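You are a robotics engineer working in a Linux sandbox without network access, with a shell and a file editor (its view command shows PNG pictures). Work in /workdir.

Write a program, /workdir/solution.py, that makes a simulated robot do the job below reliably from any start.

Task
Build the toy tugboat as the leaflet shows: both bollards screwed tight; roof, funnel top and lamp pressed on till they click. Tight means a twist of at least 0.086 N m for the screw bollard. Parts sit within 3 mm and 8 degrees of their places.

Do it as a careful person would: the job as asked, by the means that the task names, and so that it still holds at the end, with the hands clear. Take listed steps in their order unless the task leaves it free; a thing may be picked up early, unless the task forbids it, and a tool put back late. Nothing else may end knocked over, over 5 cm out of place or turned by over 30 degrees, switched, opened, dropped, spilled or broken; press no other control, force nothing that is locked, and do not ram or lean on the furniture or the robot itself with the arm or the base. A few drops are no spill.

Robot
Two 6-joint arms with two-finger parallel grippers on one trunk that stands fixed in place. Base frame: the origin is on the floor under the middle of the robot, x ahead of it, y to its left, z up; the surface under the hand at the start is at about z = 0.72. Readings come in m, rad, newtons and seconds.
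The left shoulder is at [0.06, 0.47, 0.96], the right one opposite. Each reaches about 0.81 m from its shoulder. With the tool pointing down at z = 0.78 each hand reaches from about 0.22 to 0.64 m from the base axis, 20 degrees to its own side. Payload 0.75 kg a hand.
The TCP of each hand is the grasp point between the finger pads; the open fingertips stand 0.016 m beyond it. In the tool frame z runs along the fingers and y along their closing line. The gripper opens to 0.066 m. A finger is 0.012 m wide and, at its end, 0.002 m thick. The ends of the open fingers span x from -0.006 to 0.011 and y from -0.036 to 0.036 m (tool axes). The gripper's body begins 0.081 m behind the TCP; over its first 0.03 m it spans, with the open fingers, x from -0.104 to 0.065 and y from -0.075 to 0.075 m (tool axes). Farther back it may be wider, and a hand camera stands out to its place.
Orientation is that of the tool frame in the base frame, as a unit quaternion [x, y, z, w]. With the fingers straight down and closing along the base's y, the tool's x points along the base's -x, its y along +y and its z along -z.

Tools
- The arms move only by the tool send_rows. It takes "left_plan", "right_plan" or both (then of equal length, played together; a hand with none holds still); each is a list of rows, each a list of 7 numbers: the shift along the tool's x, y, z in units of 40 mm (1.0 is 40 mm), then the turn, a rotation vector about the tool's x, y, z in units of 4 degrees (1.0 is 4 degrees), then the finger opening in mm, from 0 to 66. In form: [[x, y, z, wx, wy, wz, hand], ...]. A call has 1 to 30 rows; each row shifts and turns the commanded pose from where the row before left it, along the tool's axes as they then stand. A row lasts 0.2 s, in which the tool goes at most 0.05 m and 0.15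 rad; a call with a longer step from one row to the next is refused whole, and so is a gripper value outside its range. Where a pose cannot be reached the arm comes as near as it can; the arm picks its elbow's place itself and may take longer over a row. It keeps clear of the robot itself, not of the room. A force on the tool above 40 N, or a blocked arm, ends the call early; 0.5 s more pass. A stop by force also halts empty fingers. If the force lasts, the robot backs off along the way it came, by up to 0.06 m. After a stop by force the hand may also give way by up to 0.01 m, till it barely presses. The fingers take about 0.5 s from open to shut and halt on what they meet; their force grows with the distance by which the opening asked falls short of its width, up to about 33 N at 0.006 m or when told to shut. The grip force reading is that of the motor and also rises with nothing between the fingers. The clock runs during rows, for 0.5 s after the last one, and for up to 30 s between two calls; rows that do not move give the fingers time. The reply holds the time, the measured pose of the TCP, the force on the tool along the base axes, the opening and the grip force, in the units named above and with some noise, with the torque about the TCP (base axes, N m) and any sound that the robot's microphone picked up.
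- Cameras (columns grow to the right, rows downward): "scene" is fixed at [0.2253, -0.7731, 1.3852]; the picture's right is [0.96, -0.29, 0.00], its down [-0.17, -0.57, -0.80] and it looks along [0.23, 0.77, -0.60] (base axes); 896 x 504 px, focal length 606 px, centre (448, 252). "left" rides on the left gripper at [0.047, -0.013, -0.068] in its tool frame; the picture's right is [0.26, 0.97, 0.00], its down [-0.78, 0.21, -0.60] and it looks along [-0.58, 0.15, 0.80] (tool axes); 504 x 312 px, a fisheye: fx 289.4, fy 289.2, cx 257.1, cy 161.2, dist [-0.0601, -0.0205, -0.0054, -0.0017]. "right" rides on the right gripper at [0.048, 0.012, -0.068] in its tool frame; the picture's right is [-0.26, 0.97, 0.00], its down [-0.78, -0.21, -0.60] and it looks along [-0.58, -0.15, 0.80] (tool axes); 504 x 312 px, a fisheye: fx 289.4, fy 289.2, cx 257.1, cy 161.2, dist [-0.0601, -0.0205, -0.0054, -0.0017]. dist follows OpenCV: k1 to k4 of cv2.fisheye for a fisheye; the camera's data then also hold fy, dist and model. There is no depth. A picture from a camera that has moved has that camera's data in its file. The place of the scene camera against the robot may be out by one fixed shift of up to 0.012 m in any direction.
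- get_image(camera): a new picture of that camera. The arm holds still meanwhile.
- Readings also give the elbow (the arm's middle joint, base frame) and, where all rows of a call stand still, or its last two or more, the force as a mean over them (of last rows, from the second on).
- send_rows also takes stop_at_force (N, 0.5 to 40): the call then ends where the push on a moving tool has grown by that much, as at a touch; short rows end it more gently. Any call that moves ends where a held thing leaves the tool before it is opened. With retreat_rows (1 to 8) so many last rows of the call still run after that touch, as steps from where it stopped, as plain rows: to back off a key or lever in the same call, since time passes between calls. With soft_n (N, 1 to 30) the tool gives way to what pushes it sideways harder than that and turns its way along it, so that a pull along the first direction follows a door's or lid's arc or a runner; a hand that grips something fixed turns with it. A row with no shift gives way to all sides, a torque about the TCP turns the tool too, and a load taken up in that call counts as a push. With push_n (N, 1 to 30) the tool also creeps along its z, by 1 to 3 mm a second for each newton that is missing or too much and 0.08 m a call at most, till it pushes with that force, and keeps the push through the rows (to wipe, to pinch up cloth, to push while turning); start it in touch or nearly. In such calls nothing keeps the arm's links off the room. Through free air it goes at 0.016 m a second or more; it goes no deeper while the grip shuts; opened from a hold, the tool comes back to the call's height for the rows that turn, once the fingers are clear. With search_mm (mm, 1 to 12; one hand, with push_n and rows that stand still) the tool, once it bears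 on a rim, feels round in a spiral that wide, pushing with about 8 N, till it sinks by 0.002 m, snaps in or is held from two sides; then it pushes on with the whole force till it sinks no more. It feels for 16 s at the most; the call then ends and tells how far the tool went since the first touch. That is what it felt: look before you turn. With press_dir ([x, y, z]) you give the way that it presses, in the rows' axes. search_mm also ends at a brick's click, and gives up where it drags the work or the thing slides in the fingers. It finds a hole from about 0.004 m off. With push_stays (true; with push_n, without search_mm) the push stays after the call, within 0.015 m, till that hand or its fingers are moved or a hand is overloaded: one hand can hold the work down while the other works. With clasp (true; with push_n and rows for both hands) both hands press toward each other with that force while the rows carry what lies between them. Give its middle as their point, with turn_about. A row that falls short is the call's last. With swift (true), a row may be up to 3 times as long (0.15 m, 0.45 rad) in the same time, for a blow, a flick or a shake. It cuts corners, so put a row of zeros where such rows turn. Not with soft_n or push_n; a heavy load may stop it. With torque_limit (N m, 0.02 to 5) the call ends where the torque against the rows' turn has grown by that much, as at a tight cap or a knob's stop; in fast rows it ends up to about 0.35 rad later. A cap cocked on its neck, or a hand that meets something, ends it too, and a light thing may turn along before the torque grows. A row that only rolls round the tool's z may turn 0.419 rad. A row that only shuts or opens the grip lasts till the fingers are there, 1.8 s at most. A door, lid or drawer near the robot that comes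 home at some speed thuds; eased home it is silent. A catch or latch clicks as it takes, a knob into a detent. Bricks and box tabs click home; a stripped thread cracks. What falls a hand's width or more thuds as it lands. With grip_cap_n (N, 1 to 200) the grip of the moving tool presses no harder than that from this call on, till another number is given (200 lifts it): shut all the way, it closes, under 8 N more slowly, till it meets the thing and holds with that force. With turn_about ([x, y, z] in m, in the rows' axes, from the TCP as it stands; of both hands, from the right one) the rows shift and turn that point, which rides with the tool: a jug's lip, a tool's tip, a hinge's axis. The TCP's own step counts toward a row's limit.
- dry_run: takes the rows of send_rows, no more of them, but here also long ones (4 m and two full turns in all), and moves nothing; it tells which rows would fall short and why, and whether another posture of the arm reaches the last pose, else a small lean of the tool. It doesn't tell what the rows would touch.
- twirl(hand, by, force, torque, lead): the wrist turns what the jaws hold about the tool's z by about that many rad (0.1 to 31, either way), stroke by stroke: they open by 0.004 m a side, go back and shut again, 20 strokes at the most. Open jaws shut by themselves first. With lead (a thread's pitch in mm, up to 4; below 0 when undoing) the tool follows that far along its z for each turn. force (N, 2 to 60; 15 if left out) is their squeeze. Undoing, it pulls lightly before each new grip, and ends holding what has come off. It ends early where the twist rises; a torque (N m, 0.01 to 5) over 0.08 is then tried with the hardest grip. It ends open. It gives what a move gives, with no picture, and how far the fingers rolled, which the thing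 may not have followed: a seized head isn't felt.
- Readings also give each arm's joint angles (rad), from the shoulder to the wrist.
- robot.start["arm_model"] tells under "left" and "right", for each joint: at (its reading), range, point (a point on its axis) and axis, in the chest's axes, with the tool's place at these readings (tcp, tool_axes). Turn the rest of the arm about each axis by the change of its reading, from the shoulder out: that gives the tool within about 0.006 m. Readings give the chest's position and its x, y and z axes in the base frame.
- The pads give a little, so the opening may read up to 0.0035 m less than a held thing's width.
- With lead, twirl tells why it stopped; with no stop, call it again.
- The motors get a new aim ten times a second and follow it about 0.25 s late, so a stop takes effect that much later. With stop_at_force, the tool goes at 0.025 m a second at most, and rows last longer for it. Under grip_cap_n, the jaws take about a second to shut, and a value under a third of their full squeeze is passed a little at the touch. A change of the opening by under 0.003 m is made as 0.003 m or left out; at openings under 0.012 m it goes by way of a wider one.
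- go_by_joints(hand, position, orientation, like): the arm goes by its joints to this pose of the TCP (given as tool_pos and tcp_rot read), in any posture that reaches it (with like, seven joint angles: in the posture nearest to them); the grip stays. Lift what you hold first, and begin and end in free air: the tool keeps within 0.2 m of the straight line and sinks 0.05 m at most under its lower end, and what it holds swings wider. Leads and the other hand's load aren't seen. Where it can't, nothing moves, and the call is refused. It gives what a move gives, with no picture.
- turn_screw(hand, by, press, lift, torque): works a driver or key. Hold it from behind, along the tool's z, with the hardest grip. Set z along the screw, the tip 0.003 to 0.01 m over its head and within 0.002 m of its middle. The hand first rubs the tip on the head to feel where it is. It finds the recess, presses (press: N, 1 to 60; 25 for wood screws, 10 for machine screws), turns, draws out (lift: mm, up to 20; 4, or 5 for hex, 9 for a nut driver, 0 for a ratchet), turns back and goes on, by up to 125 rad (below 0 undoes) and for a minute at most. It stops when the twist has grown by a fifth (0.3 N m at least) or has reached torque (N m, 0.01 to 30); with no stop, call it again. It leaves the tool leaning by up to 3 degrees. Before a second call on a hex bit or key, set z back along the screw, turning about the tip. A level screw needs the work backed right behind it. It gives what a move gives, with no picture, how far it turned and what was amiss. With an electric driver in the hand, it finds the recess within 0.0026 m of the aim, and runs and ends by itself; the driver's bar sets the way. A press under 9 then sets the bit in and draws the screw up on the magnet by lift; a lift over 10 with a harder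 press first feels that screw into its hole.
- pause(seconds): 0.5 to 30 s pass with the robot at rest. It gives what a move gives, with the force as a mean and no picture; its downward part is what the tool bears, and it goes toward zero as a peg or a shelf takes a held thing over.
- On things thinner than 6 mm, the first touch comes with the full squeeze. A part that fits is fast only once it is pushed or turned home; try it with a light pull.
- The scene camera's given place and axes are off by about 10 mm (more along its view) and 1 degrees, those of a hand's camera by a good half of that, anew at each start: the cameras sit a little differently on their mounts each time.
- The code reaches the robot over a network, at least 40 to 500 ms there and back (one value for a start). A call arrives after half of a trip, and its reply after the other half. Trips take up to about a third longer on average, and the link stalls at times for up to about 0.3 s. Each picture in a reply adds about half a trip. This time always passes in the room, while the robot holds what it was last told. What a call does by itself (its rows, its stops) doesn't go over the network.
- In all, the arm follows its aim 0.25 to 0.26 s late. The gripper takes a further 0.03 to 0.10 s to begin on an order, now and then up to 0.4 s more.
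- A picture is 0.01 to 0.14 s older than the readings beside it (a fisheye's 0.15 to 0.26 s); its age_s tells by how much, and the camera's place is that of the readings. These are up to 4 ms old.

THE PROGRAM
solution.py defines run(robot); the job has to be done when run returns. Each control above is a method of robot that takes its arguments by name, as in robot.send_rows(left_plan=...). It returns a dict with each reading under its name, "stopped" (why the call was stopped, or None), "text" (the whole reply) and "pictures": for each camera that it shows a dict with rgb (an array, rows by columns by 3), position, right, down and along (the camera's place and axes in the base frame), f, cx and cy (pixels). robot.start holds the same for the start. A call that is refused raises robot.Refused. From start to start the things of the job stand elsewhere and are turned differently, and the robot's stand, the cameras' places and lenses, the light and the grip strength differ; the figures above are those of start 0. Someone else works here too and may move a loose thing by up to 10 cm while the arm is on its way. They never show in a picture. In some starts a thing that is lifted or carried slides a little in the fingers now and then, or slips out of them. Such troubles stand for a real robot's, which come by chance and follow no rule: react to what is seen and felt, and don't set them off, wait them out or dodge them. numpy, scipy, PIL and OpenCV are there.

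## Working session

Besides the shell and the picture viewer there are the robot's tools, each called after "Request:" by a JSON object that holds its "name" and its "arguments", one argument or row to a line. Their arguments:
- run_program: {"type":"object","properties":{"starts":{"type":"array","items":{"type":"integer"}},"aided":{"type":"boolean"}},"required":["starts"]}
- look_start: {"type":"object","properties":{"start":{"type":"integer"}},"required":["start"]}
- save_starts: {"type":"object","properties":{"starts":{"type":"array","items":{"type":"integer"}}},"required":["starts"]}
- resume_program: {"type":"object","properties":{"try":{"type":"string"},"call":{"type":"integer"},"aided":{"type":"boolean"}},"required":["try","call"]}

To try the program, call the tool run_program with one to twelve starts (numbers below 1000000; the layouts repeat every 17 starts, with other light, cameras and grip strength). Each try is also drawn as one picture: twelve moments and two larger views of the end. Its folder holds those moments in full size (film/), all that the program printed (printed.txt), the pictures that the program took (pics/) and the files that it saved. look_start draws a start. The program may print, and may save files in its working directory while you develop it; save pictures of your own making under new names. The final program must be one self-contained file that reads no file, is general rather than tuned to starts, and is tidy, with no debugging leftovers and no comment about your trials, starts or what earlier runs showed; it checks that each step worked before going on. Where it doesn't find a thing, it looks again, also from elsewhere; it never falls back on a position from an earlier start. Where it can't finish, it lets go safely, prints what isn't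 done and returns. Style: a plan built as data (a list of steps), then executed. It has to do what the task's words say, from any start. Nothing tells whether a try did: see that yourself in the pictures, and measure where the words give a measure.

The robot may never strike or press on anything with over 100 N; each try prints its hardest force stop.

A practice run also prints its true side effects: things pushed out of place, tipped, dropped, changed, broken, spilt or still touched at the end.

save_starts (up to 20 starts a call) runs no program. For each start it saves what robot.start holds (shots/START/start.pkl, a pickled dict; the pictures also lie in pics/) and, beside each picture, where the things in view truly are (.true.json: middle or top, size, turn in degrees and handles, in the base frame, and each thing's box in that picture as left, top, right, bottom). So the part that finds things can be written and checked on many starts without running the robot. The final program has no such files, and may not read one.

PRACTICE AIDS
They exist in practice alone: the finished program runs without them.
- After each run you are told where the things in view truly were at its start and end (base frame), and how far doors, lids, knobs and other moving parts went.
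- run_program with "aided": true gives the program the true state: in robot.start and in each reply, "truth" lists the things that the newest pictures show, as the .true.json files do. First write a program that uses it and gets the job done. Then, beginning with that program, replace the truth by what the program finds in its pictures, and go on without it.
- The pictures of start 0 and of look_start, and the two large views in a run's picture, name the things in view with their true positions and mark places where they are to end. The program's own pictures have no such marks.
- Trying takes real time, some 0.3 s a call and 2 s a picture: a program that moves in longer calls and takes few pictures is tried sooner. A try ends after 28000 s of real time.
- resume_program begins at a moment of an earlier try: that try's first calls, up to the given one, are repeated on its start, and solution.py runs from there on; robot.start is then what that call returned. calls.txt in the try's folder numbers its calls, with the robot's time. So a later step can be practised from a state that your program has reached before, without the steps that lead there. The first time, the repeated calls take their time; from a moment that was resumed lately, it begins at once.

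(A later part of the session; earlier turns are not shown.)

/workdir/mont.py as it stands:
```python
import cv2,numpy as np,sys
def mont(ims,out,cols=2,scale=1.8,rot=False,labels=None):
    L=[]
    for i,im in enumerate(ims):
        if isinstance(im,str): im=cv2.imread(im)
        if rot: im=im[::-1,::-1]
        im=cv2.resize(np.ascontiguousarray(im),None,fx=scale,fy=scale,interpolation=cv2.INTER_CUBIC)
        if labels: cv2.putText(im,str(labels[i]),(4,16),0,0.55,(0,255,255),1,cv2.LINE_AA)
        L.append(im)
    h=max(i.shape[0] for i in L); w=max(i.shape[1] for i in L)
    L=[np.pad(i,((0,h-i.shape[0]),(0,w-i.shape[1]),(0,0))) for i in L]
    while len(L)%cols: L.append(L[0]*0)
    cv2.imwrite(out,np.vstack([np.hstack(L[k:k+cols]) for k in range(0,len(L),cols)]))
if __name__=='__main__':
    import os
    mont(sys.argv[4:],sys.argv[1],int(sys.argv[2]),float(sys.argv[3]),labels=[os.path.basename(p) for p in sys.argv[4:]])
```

```bash
cd /workdir; for s in 18 25; do echo "=== $s"; grep -v "steer\|in hand\|  look\|opened\|saved\|stroke\|slid" runs/034_start$s/log.txt | cut -c1-190 | tail -75; done
```

```text
=== 18
 722   seek [712.5 45.4 773.8] [lamp] o0722 o0722 o0722
 731   seek [378.3 311.6 738.1] [lamp] o0731 o0731 o0731
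 740   seek [578.3 311.6 738.1] [lamp] o0740 o0740 o0740
 740   doubtful lamp 0.63 [546.2 178.8 738.1] 0.00
 749   seek [546.2 178.8 738.1] [lamp] o0749 o0749 o0749
 760   seek [378.3 -248.4 738.1] [lamp] o0760 o0760 o0760
 769   seek [578.3 -248.4 738.1] [lamp] o0769 o0769 o0769
 769 !! setback lamp no lamp is to be seen
 770 STEP lamp
 781   seek [378.2 122.1 738.1] [lamp] o0781 o0781 o0781
 790   seek [578.2 122.1 738.1] [lamp] o0790 o0790 o0790
 801   seek [378.2 -57.9 738.1] [lamp] o0801 o0801 o0801
 810   seek [578.2 -57.9 738.1] [lamp] o0810 o0810 o0810
 821   seek [378.2 312.1 738.1] [lamp] o0821 o0821 o0821
 830   seek [578.2 312.1 738.1] [lamp] o0830 o0830 o0830
 830   doubtful lamp 0.67 [458.5 300.5 735.3] 90.00
 839   seek [458.5 300.5 735.3] [lamp] o0839 o0839 o0839
 850   seek [378.2 -247.9 738.1] [lamp] o0850 o0850 o0850
 859   seek [578.2 -247.9 738.1] [lamp] o0859 o0859 o0859
 859 !! setback lamp no lamp is to be seen
 860 STEP lamp
 871   seek [378.1 122.1 738.1] [lamp] o0871 o0871 o0871
 880   seek [578.1 122.1 738.1] [lamp] o0880 o0880 o0880
 891   seek [378.1 -57.9 738.1] [lamp] o0891 o0891 o0891
 900   seek [578.1 -57.9 738.1] [lamp] o0900 o0900 o0900
 911   seek [378.1 312.1 738.1] [lamp] o0911 o0911 o0911
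 920   seek [578.1 312.1 738.1] [lamp] o0920 o0920 o0920
 931   seek [378.1 -247.9 738.1] [lamp] o0931 o0931 o0931
 940   seek [578.1 -247.9 738.1] [lamp] o0940 o0940 o0940
 940 !! setback lamp no lamp is to be seen
 941 STEP lamp
 952   seek [378.2 122.0 738.1] [lamp] o0952 o0952 o0952
 961   seek [578.2 122.0 738.1] [lamp] o0961 o0961 o0961
 972   seek [378.2 -58.0 738.1] [lamp] o0972 o0972 o0972
 981   seek [578.2 -58.0 738.1] [lamp] o0981 o0981 o0981
 992   seek [378.2 312.0 738.1] [lamp] o0992 o0992 o0992
1001   seek [578.2 312.0 738.1] [lamp] o1001 o1001 o1001
1012   seek [378.2 -248.0 738.1] [lamp] o1012 o1012 o1012
1021   seek [578.2 -248.0 738.1] [lamp] o1021 o1021 o1021
1021 !! setback lamp no lamp is to be seen
1022 STEP lamp
1033   seek [378.1 122.1 738.1] [lamp] o1033 o1033 o1033
1042   seek [578.1 122.1 738.1] [lamp] o1042 o1042 o1042
1053   seek [378.1 -57.9 738.1] [lamp] o1053 o1053 o1053
1062   seek [578.1 -57.9 738.1] [lamp] o1062 o1062 o1062
1073   seek [378.1 312.1 738.1] [lamp] o1073 o1073 o1073
1082   seek [578.1 312.1 738.1] [lamp] o1082 o1082 o1082
1082   doubtful lamp 0.73 [457.5 299.8 735.3] 90.00
1091   seek [457.5 299.8 735.3] [lamp] o1091 o1091 o1091
1102   seek [378.1 -247.9 738.1] [lamp] o1102 o1102 o1102
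1111   seek [578.1 -247.9 738.1] [lamp] o1111 o1111 o1111
1111 !! setback lamp no lamp is to be seen
1112 STEP lamp
1123   seek [378.2 122.1 738.1] [lamp] o1123 o1123 o1123
1132   seek [578.2 122.1 738.1] [lamp] o1132 o1132 o1132
1143   seek [378.2 -57.9 738.1] [lamp] o1143 o1143 o1143
1143   doubtful lamp 0.55 [523.7 -107.2 738.1] 0.00
1152   seek [523.7 -107.2 738.1] [lamp] o1152 o1152 o1152
1161   seek [578.2 -57.9 738.1] [lamp] o1161 o1161 o1161
1172   seek [378.2 312.1 738.1] [lamp] o1172 o1172 o1172
1181   seek [578.2 312.1 738.1] [lamp] o1181 o1181 o1181
1192   seek [378.2 -247.9 738.1] [lamp] o1192 o1192 o1192
1201   seek [578.2 -247.9 738.1] [lamp] o1201 o1201 o1201
1201 !! setback lamp no lamp is to be seen
1201 !!!! FAILED lamp lamp keeps going wrong
1202 time lamp 2517 real 3234 cpu 491
1216 inspect o1216 o1216 o1216 o1216
1216    deck 1.34 1630 [0.9 0.5 0.3]
1216    cabin 1.18 1590 [0.3 0.3 0.6]
1216    wheelhouse 1.17 614 [0.8 0.2 1.1]
1216    roof 1.24 823 [0.5 0.1 0.4]
1216    mast 1.08 156 [0.4 0.4 0.7]
1216    pennant 1.26 396 [0.5 0.2 0.4]
1216 time inspection 2541 real 3264 cpu 493
1221 time winding up 2552 real 3275 cpu 494
=== 25
 351   seek [643.9 -103.0 763.9] [cabin] o0351 o0351 o0351
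 351   doubtful cabin 0.66 [708.9 -65.8 748.4] 90.00
 351   doubtful cabin 0.62 [647.9 -142.7 763.9] 0.00
 351   doubtful cabin 0.59 [646.9 -37.1 763.9] 0.00
 351   doubtful cabin 0.56 [649.1 -216.9 763.9] 0.00
 351   doubtful cabin 0.54 [750.4 -129.4 763.9] 0.00
 362   seek [372.5 215.4 738.0] [cabin] o0362 o0362 o0362
 362   doubtful cabin 0.57 [507.6 316.1 763.9] 0.00
 362   doubtful cabin 0.57 [238.2 100.6 748.4] 90.00
 362   doubtful cabin 0.55 [215.3 226.4 751.3] 14.03
 362   doubtful cabin 0.53 [385.2 315.5 763.9] 0.00
 371   seek [507.6 316.1 763.9] [cabin] o0371 o0371 o0371
 371   doubtful cabin 0.54 [571.8 219.5 824.0] 90.00
 380   seek [238.2 100.6 748.4] [cabin] o0380 o0380 o0380
 389   seek [215.3 226.4 751.3] [cabin] o0389 o0389 o0389
 398   seek [572.5 215.4 738.0] [cabin] o0398 o0398 o0398
 398   doubtful cabin 0.58 [655.0 142.8 763.9] 0.00
 398   doubtful cabin 0.56 [421.8 314.1 763.9] 0.00
 398   doubtful cabin 0.55 [550.6 317.5 763.9] 0.00
 407   seek [655.0 142.8 763.9] [cabin] o0407 o0407 o0407
 407   doubtful cabin 0.70 [714.3 70.9 764.2] 111.15
 407   doubtful cabin 0.56 [678.1 151.6 763.9] 0.00
 407   doubtful cabin 0.56 [652.0 34.0 763.9] 0.00
 407   doubtful cabin 0.53 [643.6 241.5 763.9] 0.00
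 416   seek [421.8 314.1 763.9] [cabin] o0416 o0416 o0416
 416   doubtful cabin 0.55 [491.8 354.8 743.8] 146.10
 425   seek [550.6 317.5 763.9] [cabin] o0425 o0425 o0425
 425   doubtful cabin 0.59 [620.1 229.6 777.8] 90.00
 425   doubtful cabin 0.54 [452.4 311.1 762.5] 18.00
 436   seek [372.5 -344.6 738.0] [cabin] o0436 o0436 o0436
 436   doubtful cabin 0.66 [261.3 -289.7 777.8] 90.00
 436   doubtful cabin 0.64 [350.8 -430.9 763.9] 0.00
 436   doubtful cabin 0.58 [517.4 -431.0 763.9] 0.00
 445   seek [261.3 -289.7 777.8] [cabin] o0445 o0445 o0445
 445   doubtful cabin 0.72 [243.7 -357.8 765.5] 14.11
 445   doubtful cabin 0.63 [194.7 -211.2 754.9] 7.19
 454   seek [350.8 -430.9 763.9] [cabin] o0454 o0454 o0454
 454   doubtful cabin 0.56 [453.1 -437.2 763.9] 0.00
 463   seek [517.4 -431.0 763.9] [cabin] o0463 o0463 o0463
 463   doubtful cabin 0.54 [405.6 -442.8 763.9] 0.00
 472   seek [572.5 -344.6 738.0] [cabin] o0472 o0472 o0472
 472   doubtful cabin 0.68 [629.7 -273.3 764.9] 32.89
 472   doubtful cabin 0.62 [666.1 -400.4 763.9] 0.00
 472   doubtful cabin 0.56 [637.4 -203.9 763.9] 0.00
 481   seek [629.7 -273.3 764.9] [cabin] o0481 o0481 o0481
 481   found cabin 1.13 [673.8 -326.6 748.4] 90.00
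 481 cabin right tilt 20.00 toll 11.80 
 489   gripped 0.00 11.50 1.33 0.71
 489 !! setback cabin the fingers did not close on the cabin
 492 STEP cabin
 492 cabin right tilt -20.00 toll 13.05 
 503   gripped 0.00 11.50 4.40 -10.14
 503 !! setback cabin the fingers did not close on the cabin
 506 STEP cabin
 506 cabin right tilt 20.00 toll 15.80 
 515   gripped 0.00 11.50 2.34 1.13
 515 !! setback cabin the fingers did not close on the cabin
 518 STEP cabin
 518 cabin right tilt -20.00 toll 17.00 
 527   gripped 0.00 11.50 1.13 0.45
 527 !! setback cabin the fingers did not close on the cabin
 530 STEP cabin
 530 cabin right tilt 20.00 toll 19.80 
 539   gripped 0.00 11.50 1.46 0.95
 539 !! setback cabin the fingers did not close on the cabin
 542 STEP cabin
 542 cabin right tilt -20.00 toll 20.96 
 551   gripped 0.00 11.50 1.23 -5.57
 551 !! setback cabin the fingers did not close on the cabin
 551 !!!! FAILED cabin cabin keeps going wrong
 554 time cabin 1466 real 1917 cpu 613
 568 inspect o0568 o0568 o0568 o0568
 568    deck 1.34 2440 [0.3 -0.0 0.2]
 568 time inspection 1489 real 1936 cpu 614
 573 time winding up 1499 real 1943 cpu 614
```

```bash
cd /workdir; cat m.sh; ls runs/034_start18 | grep -v "^o0\|^o1\|^state" | head; ls runs/034_start18/film; grep -n "INJECT\|slipped" runs/034_start18/log.txt runs/034_start25/log.txt; sed -n '/ 629 /,/ 700 /p' runs/034_start18/log.txt | cut -c1-200 | head -30; ./m.sh 034_start25 2 1.5 481 486 498 512; ls v
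```

```text
#!/bin/bash
# m.sh RUN cols scale n...
r=$(ls -d /workdir/runs/$1* | head -1); c=$2; s=$3; shift 3; f=""; for n in "$@"; do f="$f $r/o$(printf %04d $n).jpg"; done
python3 /workdir/mont.py /workdir/v/a.png $c $s $f
base
calls.txt
film
film.png
log.txt
pics
printed.txt
rec.pkl
solution.py
00_0s.png
01_54s.png
02_120s.png
03_205s.png
04_347s.png
05_563s.png
06_885s.png
07_1095s.png
08_1348s.png
09_1665s.png
10_2157s.png
11_2552s.png
runs/034_start18/log.txt:68: 124 !! INJECT cabin 16 [395.2 -69.3 818.8]
runs/034_start18/log.txt:202: 445 !! INJECT roof 14 [522.0 -184.2 777.1]
runs/034_start18/log.txt:384: 634 !! INJECT lamp 1 [501.0 -9.9 968.2]
runs/034_start25/log.txt:62: 121 !! INJECT cabin 7 [518.1 -100.5 849.4]
 629     steer 1.50 0.00 [0.0 0.5 7.3] 0.49 owed 4.95 F [-1.1 -2.6 4.3]
 629   TRIAL right [0.2 -0.1 21.7] [0.0 0.5 7.3] 0.49
 631   low route 3 [240.7 240.7]
 634 !! INJECT lamp 1 [501.0 -9.9 968.2]
 635 !! setback lamp injected drop
 637 STEP lamp
 641   sits? [22.8 21.3 21.8] 1.96 1.98 0.11 None/boat/[-1.1 0.5 0.0] o0641
 644   sits? [13.7 27.7 13.9] 1.07 4.96 0.41 None/boat/[-1.0 0.4 0.0] o0644
 653   seek [500.7 -10.3 743.0] [lamp] o0653 o0653 o0653
 662   seek [507.7 -3.9 743.0] [lamp] o0662 o0662 o0662
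 662   doubtful lamp 0.66 [437.7 -24.3 735.3] 90.00
 671   seek [437.7 -24.3 735.3] [lamp] o0671 o0671 o0671
 682   seek [378.3 121.6 738.1] [lamp] o0682 o0682 o0682
 691   seek [578.3 121.6 738.1] [lamp] o0691 o0691 o0691
 702   seek [378.3 -58.4 738.1] [lamp] o0702 o0702 o0702
 711   seek [578.3 -58.4 738.1] [lamp] o0711 o0711 o0711
 711   doubtful lamp 0.69 [712.5 45.4 773.8] 111.44
 722   seek [712.5 45.4 773.8] [lamp] o0722 o0722 o0722
 731   seek [378.3 311.6 738.1] [lamp] o0731 o0731 o0731
 740   seek [578.3 311.6 738.1] [lamp] o0740 o0740 o0740
 740   doubtful lamp 0.63 [546.2 178.8 738.1] 0.00
 749   seek [546.2 178.8 738.1] [lamp] o0749 o0749 o0749
 760   seek [378.3 -248.4 738.1] [lamp] o0760 o0760 o0760
 769   seek [578.3 -248.4 738.1] [lamp] o0769 o0769 o0769
 769 !! setback lamp no lamp is to be seen
 770 STEP lamp
 781   seek [378.2 122.1 738.1] [lamp] o0781 o0781 o0781
 790   seek [578.2 122.1 738.1] [lamp] o0790 o0790 o0790
 801   seek [378.2 -57.9 738.1] [lamp] o0801 o0801 o0801
 810   seek [578.2 -57.9 738.1] [lamp] o0810 o0810 o0810
a.png
b.png
m0.png
m12.png
m16.png
m4.png
m8.png
s0.png[ WARN:0@0.016] global loadsave.cpp:275 findDecoder imread_('/workdir/runs/034_start25/o0486.jpg'): can't open/read file: check file path/integrity
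Traceback (most recent call last):
  File "/workdir/mont.py", line 16, in <module>
    mont(sys.argv[4:],sys.argv[1],int(sys.argv[2]),float(sys.argv[3]),labels=[os.path.basename(p) for p in sys.argv[4:]])
    ~~~~^^^^^^^^^^^^^^^^^^^^^^^^^^^^^^^^^^^^^^^^^^^^^^^^^^^^^^^^^^^^^^^^^^^^^^^^^^^^^^^^^^^^^^^^^^^^^^^^^^^^^^^^^^^^^^^^^
  File "/workdir/mont.py", line 7, in mont
    im=cv2.resize(np.ascontiguousarray(im),None,fx=scale,fy=scale,interpolation=cv2.INTER_CUBIC)
cv2.error: OpenCV(4.12.0) :-1: error: (-5:Bad argument) in function 'resize'
> Overload resolution failed:
>  - src data type = object is not supported
>  - Expected Ptr<cv::UMat> for argument 'src'
```

```bash
cd /workdir; ls runs/034_start25/o04[789]* runs/034_start25/o05[0-5]* | grep jpg | xargs -n1 basename | tr '\n' ' '; sed -n '/^ 481 /,/^ 503 /p' runs/034_start25/log.txt | cut -c1-200 | head -40
```

```text
o0472.jpg o0481.jpg o0484.jpg o0497.jpg o0511.jpg o0523.jpg o0535.jpg o0547.jpg  481   seek [629.7 -273.3 764.9] [cabin] o0481 o0481 o0481
 481   found cabin 1.13 [673.8 -326.6 748.4] 90.00
 481 cabin right tilt 20.00 toll 11.80 
 484   look 0.62 trim [-0.8 -0.3 -0.7 0.1 -0.2 -0.1] part 0.81/347 [0.2 -0.0 0.4 -0.0 0.6 0.0] None/boat/[0.0 1.5 -0.2] o0484
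 486     steer 10.00 0.00 [0.5 -0.4 10.3] 0.63 owed 0.00 F [-2.6 -0.9 1.2]
 487     steer 9.31 0.00 [-2.0 -1.1 1.0] 2.28 owed 0.00 F [-6.2 -2.7 1.2]
 488     steer 0.00 0.00 [2.8 1.3 1.4] 3.16 owed 0.00 F [1.5 1.0 0.5]
 489   gripped 0.00 11.50 1.33 0.71
 489 !! setback cabin the fingers did not close on the cabin
 492 STEP cabin
 492 cabin right tilt -20.00 toll 13.05 
 497   look 0.00 trim [0.1 1.6 -0.1 -0.2 0.0 -0.1] part 0.80/580 [-2.2 0.0 0.4 0.0 -0.4 0.0] None/boat/[0.0 1.5 -0.2] o0497
 499     steer 10.00 0.00 [-2.6 -0.2 7.3] 2.57 owed 0.00 F [-3.7 -2.5 1.1]
 500     steer 6.33 0.00 [1.6 1.0 3.2] 1.88 owed 2.18 F [-1.7 0.7 0.2]
 501     steer 1.50 0.00 [-1.9 -1.1 -3.9] 2.19 owed 0.00 F [1.7 0.8 0.3]
 502     steer 0.00 0.00 [-1.0 -0.1 -5.7] 0.96 owed 0.00 F [0.2 -0.4 0.4]
 503   gripped 0.00 11.50 4.40 -10.14
```

View /workdir/runs/034_start25/film.png

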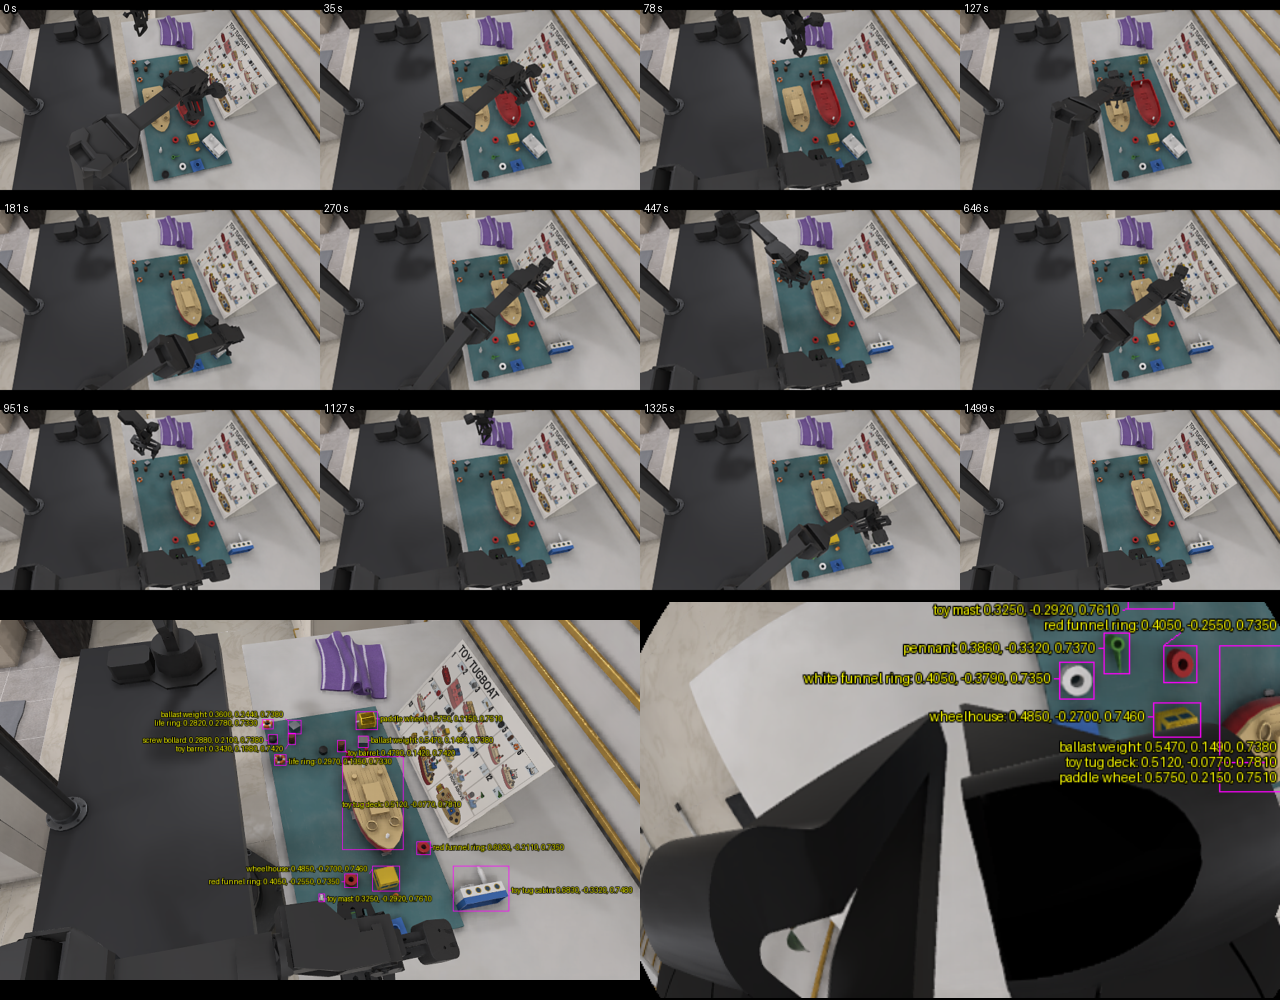

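View /workdir/runs/034_start18/film.png

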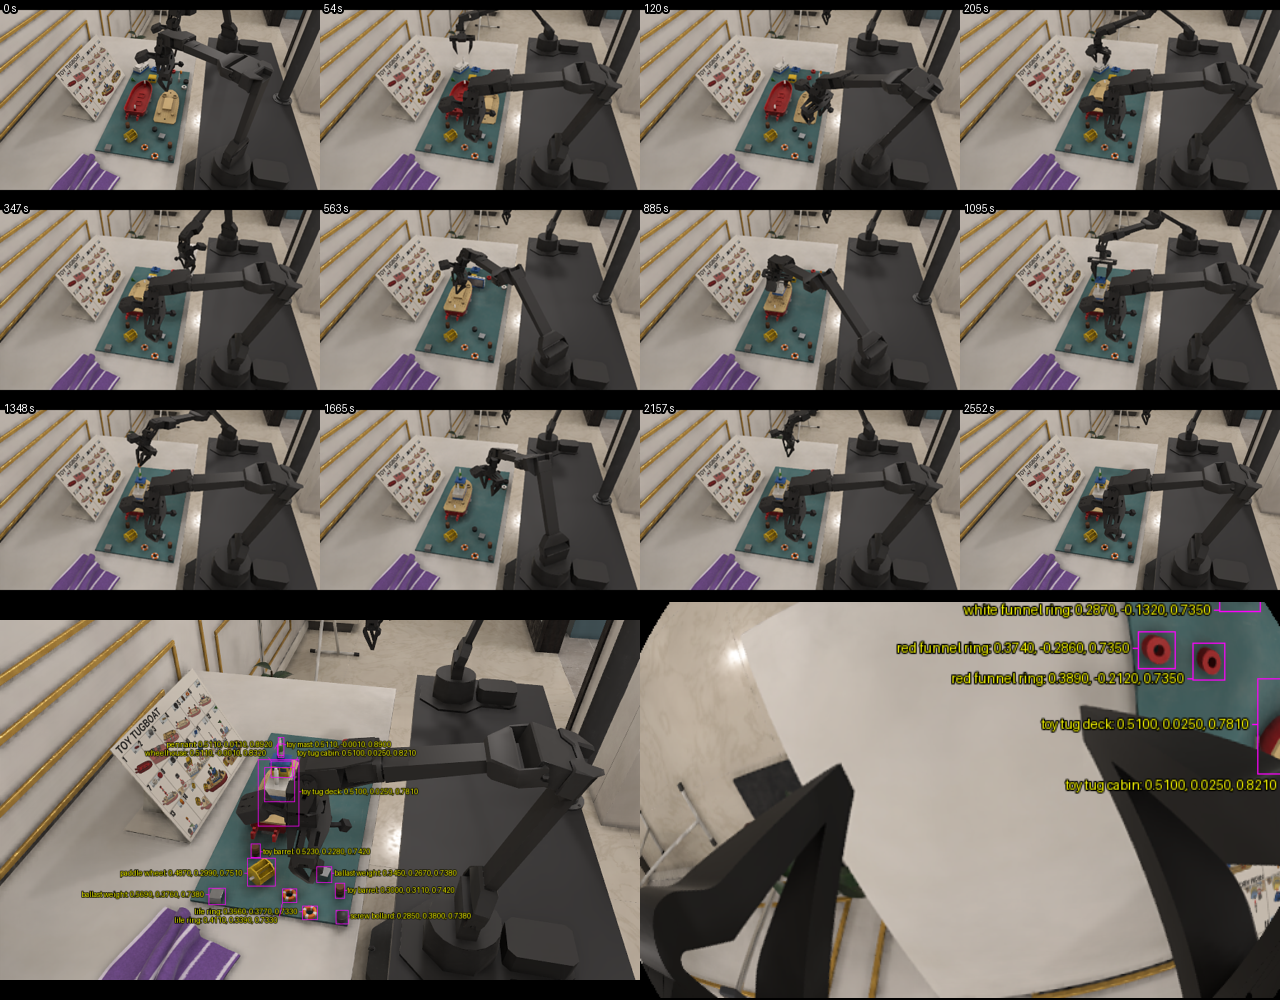

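```bash
cd /workdir; ./m.sh 034_start25 2 1.4 481 484 497 511; sed -n '/CABIN/p' src/parts.py; sed -n 1,60p src/parts.py
```

```text
RIM, FLOOR, DECK, CABIN, HOUSE, ROOF, RING = 43.4, 18.2, 5.9, 35.3, 30.9, 10.6, 13.9
    shape = Shape().loft([level(oblong(49.85, 27.85), z) for z in (0, 14.4, CABIN)], ["blue", "white"])
    shape.box((10.8, 43.1), (-19.1, 19.1), (CABIN, 42.5), "white")
    shape.turned([(5.75, CABIN), (5.75, 77.6), (4.5, 77.6), (4.5, 85.3), (3.0, 86.8)], "white", spot(POST))
CABIN_BOX = Kind("cabin", cabin_shape(), 1, [Pinch((0, 0, 24), 55.7, (0, 180)), Pinch((POST, 0, 56), 11.5, ANY_WAY, 3.0)],
KIT = [CABIN_BOX, WHEEL, WHEELHOUSE, ROOF_PLATE, WEIGHT, WEIGHT, FUNNEL_TOP, RED_RING, RED_RING, WHITE_RING, LIFE_RING,
from arm import *
# ---------------------------------------------------------------- the kit (millimetres; x points to the bow)

BOARD_TOP, TABLE_TOP = 0.728, 0.7205
QUARTER = np.pi / 2
ROUND = 24
PAD = np.array([3.6, 0.0, 12.9]) * MM
TILTS = np.radians([*range(-130, -60, 10), *range(-60, 61, 5), *range(70, 131, 10)])


def spot(x=0.0, y=0.0, z=0.0, rot=None):
    return frame((x, y, z), rot)


def mirrored(half):
    return np.array([(x, -y) for x, y in half] + list(half[::-1]))


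def oblong(length, width):
    return mirrored([(-length, width), (length, width)])


def polygon(radius, sides=20):
    angles = (np.arange(sides) + 0.5) * 2 * np.pi / sides
    return radius * np.column_stack([np.cos(angles), np.sin(angles)])


def level(outline, z):
    return np.column_stack([outline, np.full(len(outline), z)])


def inset(outline, by):
    inward = unit(np.roll(outline, -1, 0) - outline)[:, ::-1] * (-1, 1)
    before = np.roll(inward, 1, 0)
    return outline + by * (inward + before) / (1 + (inward * before).sum(1))[:, None]


def wall(quarter, out, along=0.0, z=0.0):
    """A frame on an upright wall that faces so many quarter turns from the bow."""
    return frame(rot=rot_z(quarter * QUARTER)) @ spot(out, along, z, np.array([[0, 0, 1.0], [1, 0, 0], [0, 1, 0]]))


STUDS, HOLES, POCKETS = (-109.5, 104.0), (-109.0, 105.0), (-45.6, 19.3)
RIM, FLOOR, DECK, CABIN, HOUSE, ROOF, RING = 43.4, 18.2, 5.9, 35.3, 30.9, 10.6, 13.9
POST, CUP, PEG, FORK = -26.1, (71.1, 29.0), (-75.8, 35.2), (-165.6, 0.0, 35.6)
DECK_RIM = np.array([(-135.1, 48.2), (-119.2, 57.7), (27.9, 57.7), (64.8, 53.1), (95.1, 43.0), (120.0, 26.0), (135.1, 7.0)])


def hull_shape():
    rim = mirrored([(-135.3, 48.1), (-117.0, 57.3), (26.8, 57.3), (63.1, 52.9), (93.2, 43.1), (118.2, 26.5), (133.5, 7.4)])
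    shape = Shape().loft([level(rim * (0.894, 0.786), 0), level(rim, RIM), level(inset(rim, 4.2), RIM),
                          level(inset(rim, 7.1), FLOOR)], "red")
    for x in STUDS:
        shape.turned([(6.9, FLOOR), (6.9, 43.8)], "red", spot(x))
        shape.turned([(4.0, 43.8), (4.0, 62.0), (3.0, 63.9)], "white", spot(x))
    for x in POCKETS:
        walls = ((17.7, FLOOR), (17.7, 22.6), (14.8, 22.6), (14.8, FLOOR))
        shape.loft([level(oblong(half, half) + (x, 0), z) for half, z in walls], "red", (False, False))
    for y in ((-31.4, -23.7), (23.7, 31.4)):
        shape.box((-177.4, -130.3), y, (22.0, 32.1), "red")
```

View /workdir/v/a.png

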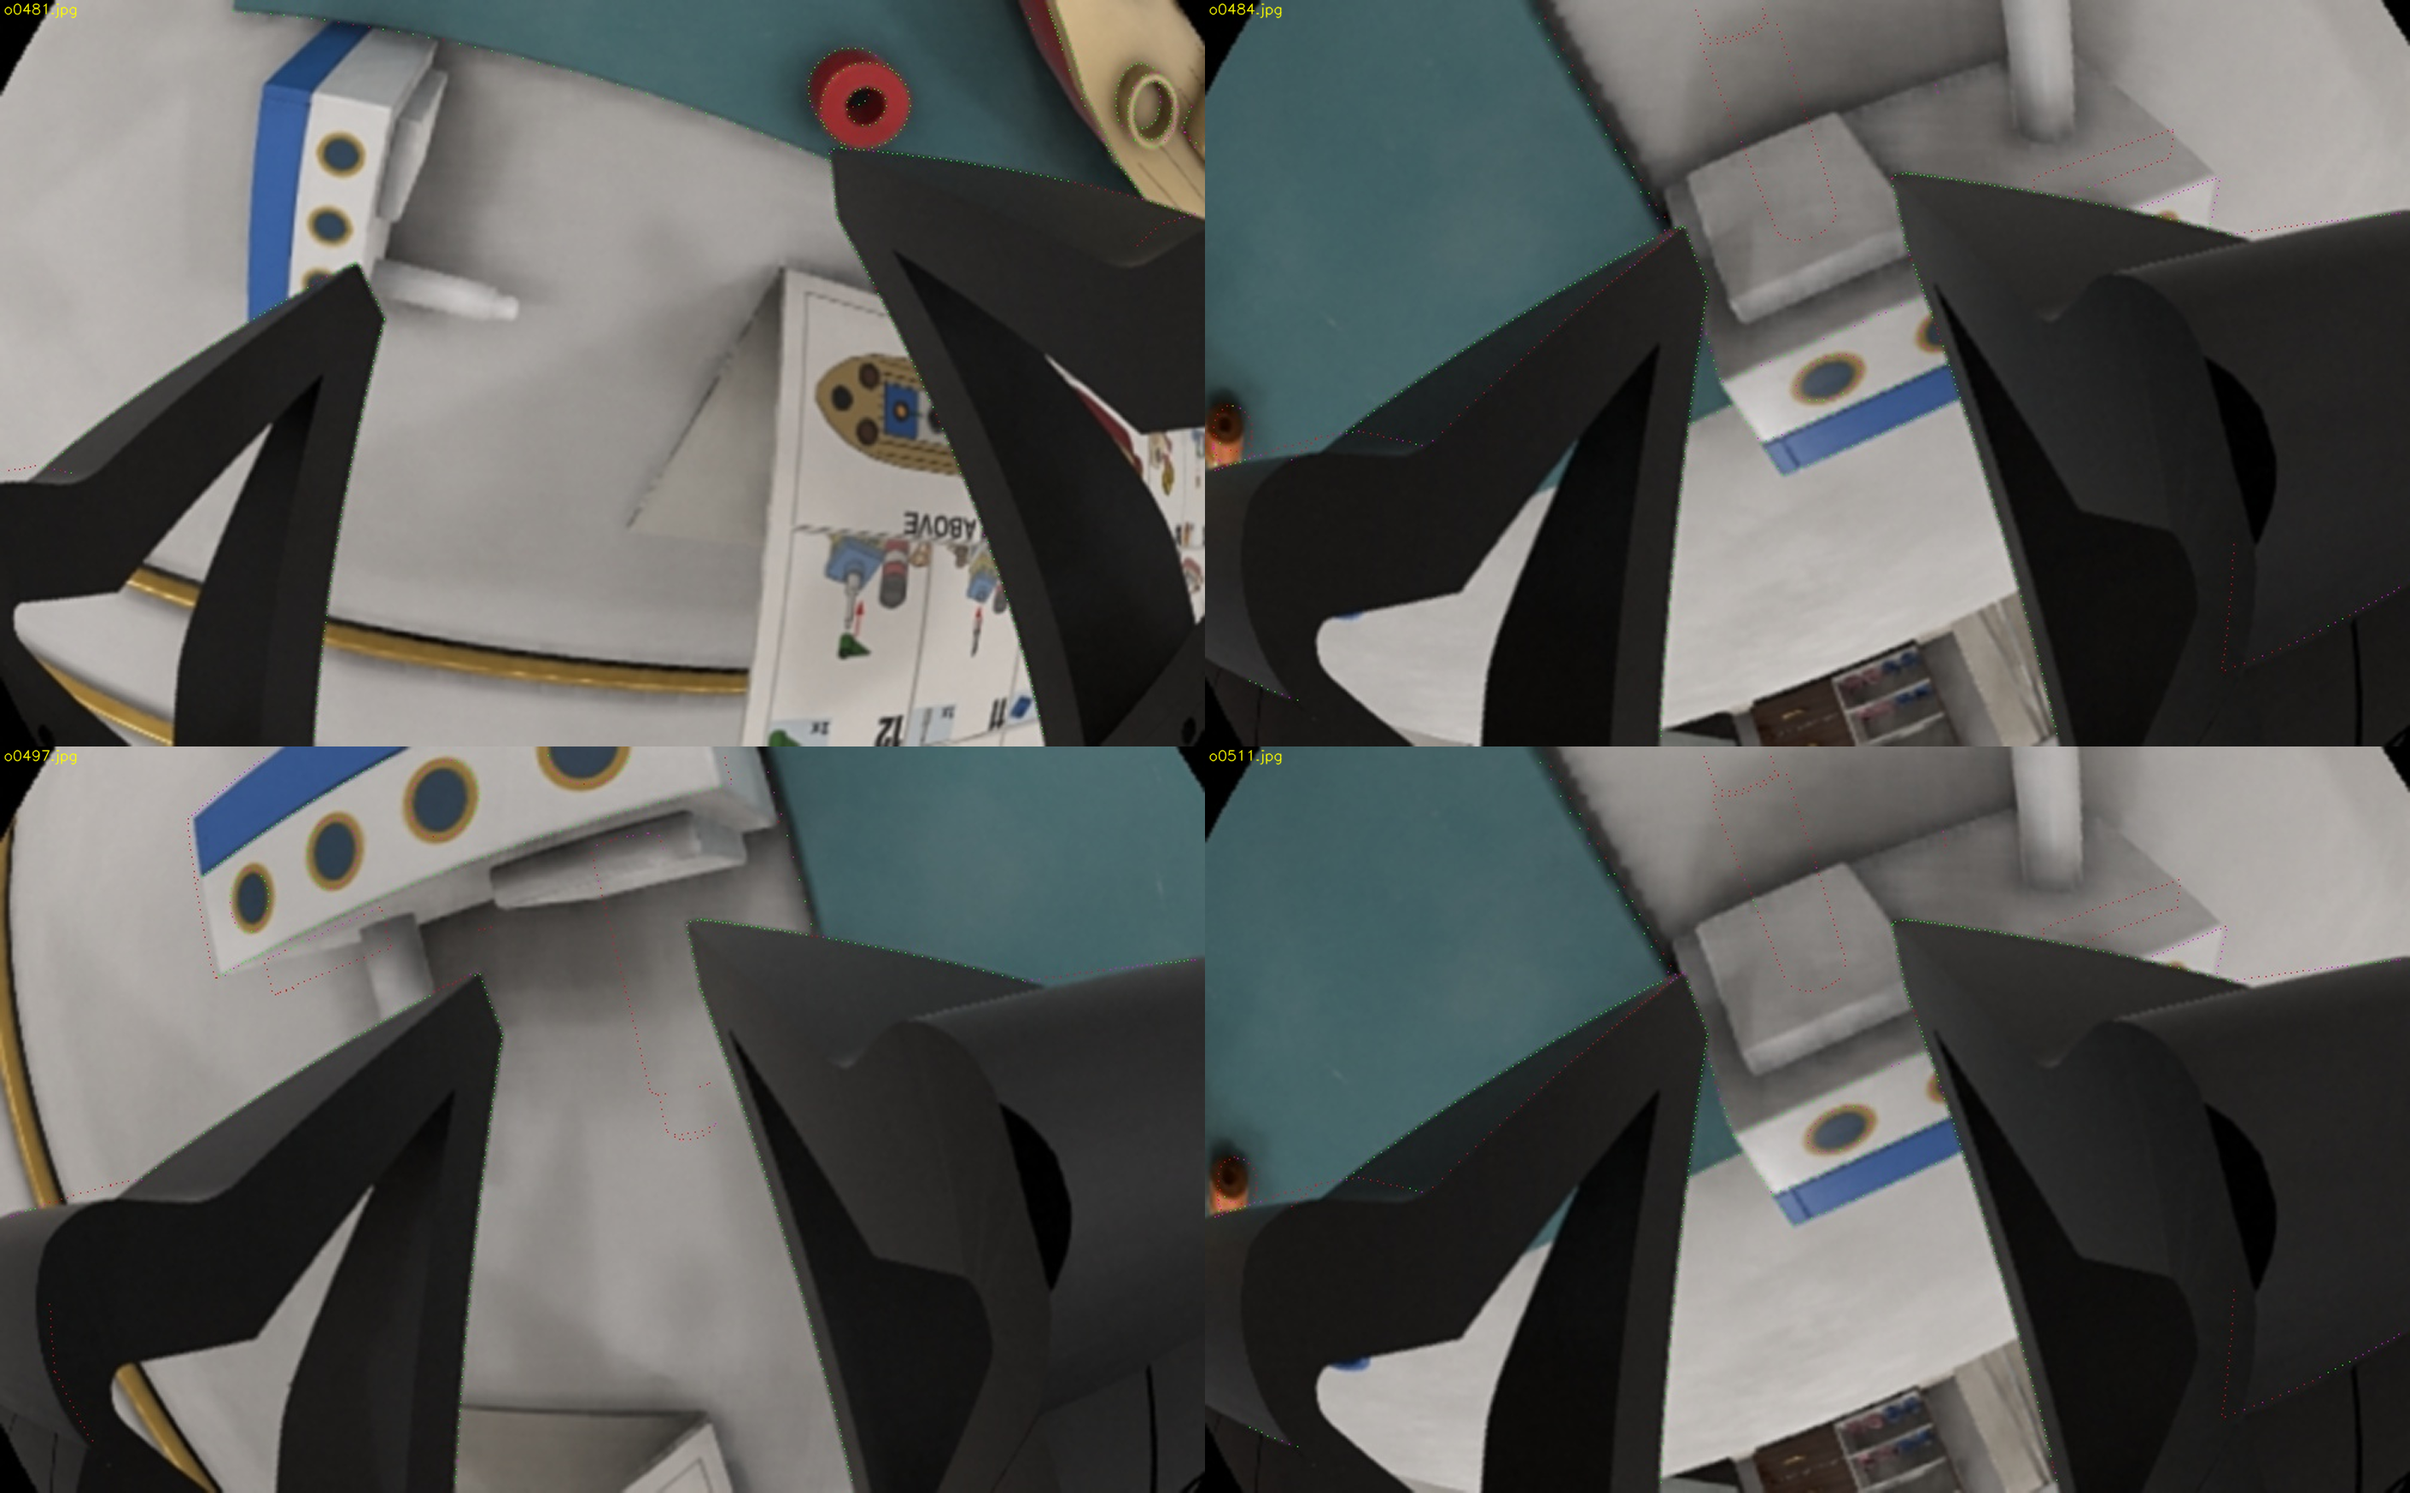

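```bash
cd /workdir; sed -n 128,214p src/parts.py
```

```text
FINGERS = {side: finger_shape(side) for side in (-1, 1)}


class Pinch:
    """Where a part may be held: the point between the pads, the width there, and the headings of the closing line.

    Without headings the part is held end to end."""

    def __init__(self, point, width, headings=(0,), toll=0.0):
        self.point, self.width, self.toll = np.array(point) * MM, width * MM, toll
        turns = [tool_turn(yaw, tilt) for yaw in np.radians(headings) for tilt in TILTS] or [rot_x(QUARTER), rot_x(-QUARTER)]
        self.tools = [frame(self.point, turn if len(headings) else turn @ tool_turn(0, 0)) @ frame(-PAD) for turn in turns]


class Kind:
    """A sort of part: its shape, how often it repeats in a turn, its pinches and the ways it can lie."""

    def __init__(self, name, shape, repeats=1, pinches=(), tumbles=(), flips=False, rolls=False, swivels=False, hollow=0.0):
        self.name, self.shape, self.repeats, self.pinches, self.hollow = name, shape.done(), repeats, pinches, hollow * MM
        self.swivels, self.turns_that_count = swivels, np.array([1, not rolls, repeats != ROUND])
        self.twins = [frame(rot=rot_z(k * 2 * np.pi / repeats)) for k in range(repeats)]
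        if flips:
            self.twins += [twin @ frame(UP * self.shape.high[2], rot_x(np.pi)) for twin in self.twins]
        self.rests = [frame(-UP * (self.shape.vertices @ turn[2]).min(), turn) for turn in (np.eye(3), *tumbles)]


class Part:
    def __init__(self, kind, pose):
        self.kind, self.shape, self.pose, self.fitted = kind, kind.shape, pose, False

    @property
    def middle(self):
        return carry(self.pose, self.shape.middle)

    @property
    def top(self):
        return carry(self.pose, self.shape.vertices)[:, 2].max()

    @property
    def upright(self):
        return min(lean(self.pose @ twin) for twin in self.kind.twins) < 0.4

    def misfit(self, seat):
        """How far the part is beside and above a seat, and by what angle it is turned from it."""
        miss = self.middle - carry(seat, self.shape.middle)
        turns = [vector_of((inverse(seat @ twin) @ self.pose)[:3, :3]) for twin in self.kind.twins]
        return np.hypot(*miss[:2]), miss[2], np.linalg.norm(min(turns, key=np.linalg.norm) * self.kind.turns_that_count)


ON_SIDE, ON_EDGE, OVER = rot_y(QUARTER), rot_x(QUARTER), rot_y(np.pi)
ANY_WAY = range(0, 360, 15)

BOARD = Kind("board", Shape().box((-349.2, 349.2), (-179.1, 179.1), (-7.6, 0), "teal"), 2)
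HULL = Kind("hull", hull_shape())
DECK_PLATE = Kind("deck", deck_shape(), 1, [Pinch((x, 0, 13), 46.2, (0, 180), toll) for x, toll in ((-6, 0), (-28, 3), (16, 3), (30, 6))])
WEIGHT = Kind("ballast weight", Shape().box((-13.85, 13.85), (-13.85, 13.85), (0, 19.3), "steel"), 4,
              [Pinch((0, 0, 13.5), 27.7)], [ON_SIDE], True)
BOLLARD = Kind("bollard", Shape().turned([(8.5, 0), (8.5, 7.45), (12.57, 7.45), (12.57, 17.8), (8.6, 19), (2, 20)], "black"),
               ROUND, [Pinch((0, 0, 12.8), 25.1)], [ON_SIDE, OVER, rot_y(1.07)])
BARREL = Kind("barrel", Shape().turned([(9.7, z) for z in (0, 7.3, 9.9, 17.6, 20.2, 27.5)],
                                       ["brown", "hoop", "brown", "hoop", "brown"]),
              ROUND, [Pinch((0, 0, 17), 19.4)], [ON_SIDE], True)
LIFE_RING = Kind("life ring", life_ring_shape(), ROUND, [Pinch((0, 0, 7.5), 32.0)], [ON_SIDE], True, hollow=8.0)
CABIN_BOX = Kind("cabin", cabin_shape(), 1, [Pinch((0, 0, 24), 55.7, (0, 180)), Pinch((POST, 0, 56), 11.5, ANY_WAY, 3.0)],
                 [ON_EDGE, ON_EDGE.T, ON_SIDE, ON_SIDE.T, rot_x(2.01), rot_x(-2.01), rot_y(2.55), rot_y(-1.94)])
RED_RING, WHITE_RING = (Kind(f"{paint} funnel ring", Shape().tube(6.5, 14.8, 0, RING, paint), ROUND,
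                             [Pinch((0, 0, 8.5), 29.6)], [ON_SIDE], True, hollow=6.5) for paint in ("red", "white"))
FUNNEL_TOP = Kind("funnel top", Shape().turned([(15.77, 0), (15.77, 16.6), (12.5, 16.6), (12.5, 12.4)], "black"),
                  ROUND, [Pinch((0, 0, 9), 31.5)], [ON_SIDE, OVER], hollow=12.5)
WHEELHOUSE = Kind("wheelhouse", house_shape(), 2, [Pinch((0, 0, 21), 47.8), Pinch((0, 0, 21), 42.0, (90,))], [ON_SIDE, ON_EDGE, OVER])
ROOF_PLATE = Kind("roof", Shape().box((-22.8, 22.8), (-25.75, 25.75), (0, ROOF), "blue").tube(7.3, 10.6, ROOF, 22.3, "blue"), 2,
                  [Pinch((0, 0, 7.5), 51.5), Pinch((0, 0, 7.5), 45.6, (90,)), Pinch((0, 0, 17.5), 21.2, ANY_WAY[:12], 3.0)],
                  [OVER, ON_SIDE, ON_EDGE, rot_y(2.37), rot_x(2.48)])
MAST = Kind("mast", Shape().turned([(7, 0), (7, 26), (3.64, 26), (3.64, 57.2), (2.24, 57.2), (2.24, 65.2), (1, 66.7)], "white"),
            ROUND, [Pinch((0, 0, 19.5), 14.0)], [ON_SIDE])
PENNANT = Kind("pennant", Shape().tube(4.15, 7, 0, 17.6, "green").prism([(6.5, 0.3), (31.7, 9), (6.5, 17.5)], -1, 1, "green",
                                                                      spot(rot=ON_EDGE)),
               1, [Pinch((0, 0, 9.5), 14.0, (0, 180)), Pinch((0, 0, 9.5), 14.0, (-30, -15, 15, 30, 150, 165, 195, 210), 1.0),
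                   Pinch((0, 0, 13.5), 14.0, (-45, -30, 0, 30, 45, 135, 150, 180, 210, 225), 3.0),
                   *(Pinch((0, side * out, 8.8), 14.0, (80, 90, 100), out) for side in (-1, 1) for out in (3.5, 5, 6.5))],
               [rot_y(0.19) @ ON_EDGE], True, swivels=True)
LAMP = Kind("lamp", lamp_shape(), ROUND, [Pinch((0, 0, 9.5), 14.4), Pinch((0, 0, 10.2), 20.3, (), 4.0)], [ON_SIDE])
WHEEL = Kind("paddle wheel", wheel_shape(), 2, [Pinch((0, 0, 15), 45.2), Pinch((0, 19, 0), 46.2, (90, 270), 8.0)], [rot_x(1.08)], rolls=True)

KIT = [CABIN_BOX, WHEEL, WHEELHOUSE, ROOF_PLATE, WEIGHT, WEIGHT, FUNNEL_TOP, RED_RING, RED_RING, WHITE_RING, LIFE_RING,
       LIFE_RING, BARREL, BARREL, BOLLARD, BOLLARD, MAST, PENNANT, LAMP]
```

```bash
cd /workdir; for s in 27; do echo "=== $s"; grep -v "steer\|in hand\|  look\|opened\|saved\|stroke\|slid\|doubtful\|low route" runs/034_start$s/log.txt | cut -c1-150 | sed -n '22,200p' | awk '!/seek/ || NR%4==0' | head -90; done
```

```text
=== 27
  78 STEP deck
  78 deck right tilt 20.00 toll 0.82 
  87   gripped 46.20 46.20 1.39 0.92
 102   put True 0.41 0.75
 106   sits? [139.0 138.8 138.4] 1.26 -0.02 0.16 None/boat/[-0.5 1.2 0.1] o0106
 106 time deck 186 real 240 cpu 19
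 106 STEP cabin
 106 cabin right tilt 20.00 toll 0.82 
 113   gripped 55.00 55.70 1.18 1.16
 118 !! INJECT cabin 5 [582.9 -191.9 812.8]
 119 !! setback cabin injected drop
 121 STEP cabin
 127   audit pennant 0.06 o0127
 130   audit lamp 0.04 o0130
 133   found lamp 1.17 [556.7 -194.7 735.3] 90.00
 133   found cabin 1.04 [591.1 -226.9 775.4] 0.17
 162   seek [379.2 68.2 738.0] [pennant] o0162 o0162 o0162
 200   seek [579.2 -111.8 738.0] [pennant] o0200 o0200 o0200
 240   seek [579.2 -301.8 738.0] [pennant] o0240 o0240 o0240
 249 cabin right tilt 20.16 toll 0.91 
 256   gripped 55.00 55.70 0.29 1.45
 270   put True 0.35 0.76
 274   sits? [123.0 122.6 122.8] 0.70 0.12 0.53 None/boat/[-2.0 1.7 0.2] o0274
 274 time cabin 539 real 657 cpu 74
 274 STEP wheelhouse
 274 wheelhouse right tilt 15.00 toll 0.56 
 282   gripped 41.00 42.00 1.54 -0.71
 287 !! INJECT wheelhouse 16 [512.1 -59.3 874.8]
 288 !! setback wheelhouse injected drop
 290 STEP wheelhouse
 294   sits? [15.7 13.1 15.7] 2.77 -1.20 1.30 None/boat/[-2.0 2.0 0.1] o0294
 297   sits? [12.1 10.7 11.2] 2.72 -1.44 1.21 None/boat/[-1.9 1.9 0.3] o0297
 306   found pennant 1.19 [602.8 -218.5 737.8] 3.55
 342   seek [524.8 -112.7 795.6] [wheelhouse] o0342 o0342 o0342
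 373   audit funnel top 0.07 o0373
 373   seek [379.9 -110.4 738.0] [wheelhouse,funnel top] o0373 o0373 o0373
 382   found funnel top 1.23 [607.2 -157.0 736.3] 0.00
 391   audit lamp 0.19 o0391
 391   seek [607.5 -156.7 743.0] [wheelhouse,lamp] o0391 o0391 o0391
 391   found lamp 0.93 [556.3 -194.5 735.3] 90.00
 418   seek [518.2 -118.0 810.3] [wheelhouse] o0418 o0418 o0418
 456   seek [579.9 259.6 738.0] [wheelhouse] o0456 o0456 o0456
 476 !! setback wheelhouse no wheelhouse is to be seen
 477 STEP wheelhouse
 508   audit lamp 0.17 o0508
 508   seek [507.7 -90.8 834.0] [wheelhouse,lamp] o0508 o0508 o0508
 517   found lamp 1.37 [556.5 -194.6 735.3] 90.00
 535   seek [379.8 -110.6 738.0] [wheelhouse] o0535 o0535 o0535
 574   seek [379.8 259.4 738.0] [wheelhouse] o0574 o0574 o0574
 603 !! setback wheelhouse no wheelhouse is to be seen
 604 STEP wheelhouse
 621   audit pennant 0.19 o0621
 624   seek [579.8 69.3 738.0] [wheelhouse,pennant] o0624 o0624 o0624
 635   audit lamp 0.10 o0635
 644   found lamp 1.39 [556.5 -194.7 735.3] 90.00
 644   found pennant 1.34 [603.5 -218.5 736.8] 0.00
 653   audit lamp 0.17 o0653
 653   found lamp 0.99 [556.6 -194.7 735.3] 90.00
 689   seek [521.6 -121.0 795.6] [wheelhouse] o0689 o0689 o0689
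 725   seek [521.2 -118.3 796.3] [wheelhouse] o0725 o0725 o0725
 765   seek [579.8 -300.7 738.0] [wheelhouse] o0765 o0765 o0765
 765 !! setback wheelhouse no wheelhouse is to be seen
 766 STEP wheelhouse
 783   audit pennant 0.18 o0783
 806   found pennant 1.34 [603.7 -218.6 736.8] 0.00
 824   found wheelhouse 0.99 [519.4 -118.2 802.7] 143.93
 824 wheelhouse right tilt 23.93 toll 10.28 relay
 833   gripped 46.90 47.80 0.08 0.71
 847 wheelhouse right tilt -40.00 toll 2.14 
 857   gripped 47.00 47.80 0.81 0.35
 871   put True 1.31 1.24
 875   sits? [119.5 66.1 120.7] 1.08 -0.24 0.41 None/boat/[-1.2 2.5 0.1] o0875
 875 time wheelhouse 2010 real 2348 cpu 503
 875 STEP roof
 875 roof right tilt 20.00 toll 1.48 
 882   gripped 51.20 51.50 0.99 -0.45
 894   press 8 1.49 2.07 [-1.6 -0.6 9.0] {}
 895   press 13 1.29 2.00 [2.0 1.1 14.1] {}
 896   press 18 1.19 2.00 [0.0 -0.6 16.1] {}
 897   press 24 0.18 2.18 [4.5 2.7 20.6] {'heard': 'snap'}
 897   put True 0.18 2.18
 901   sits? [128.1 128.9 128.5] 1.12 0.02 0.87 None/boat/[-2.5 1.7 0.2] o0901
 901 time roof 2055 real 2412 cpu 506
 901 STEP mast
 901 mast right tilt 15.00 toll 0.61 
 913   gripped 12.60 14.00 1.04 -0.29
 918 !! INJECT mast 15 [509.1 -58.3 920.0]
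 919 !! setback mast injected drop
 921 STEP mast
 925   sits? [42.1 41.3 42.6] 0.82 -0.33 0.48 None/boat/[-2.2 1.7 0.1] o0925
```

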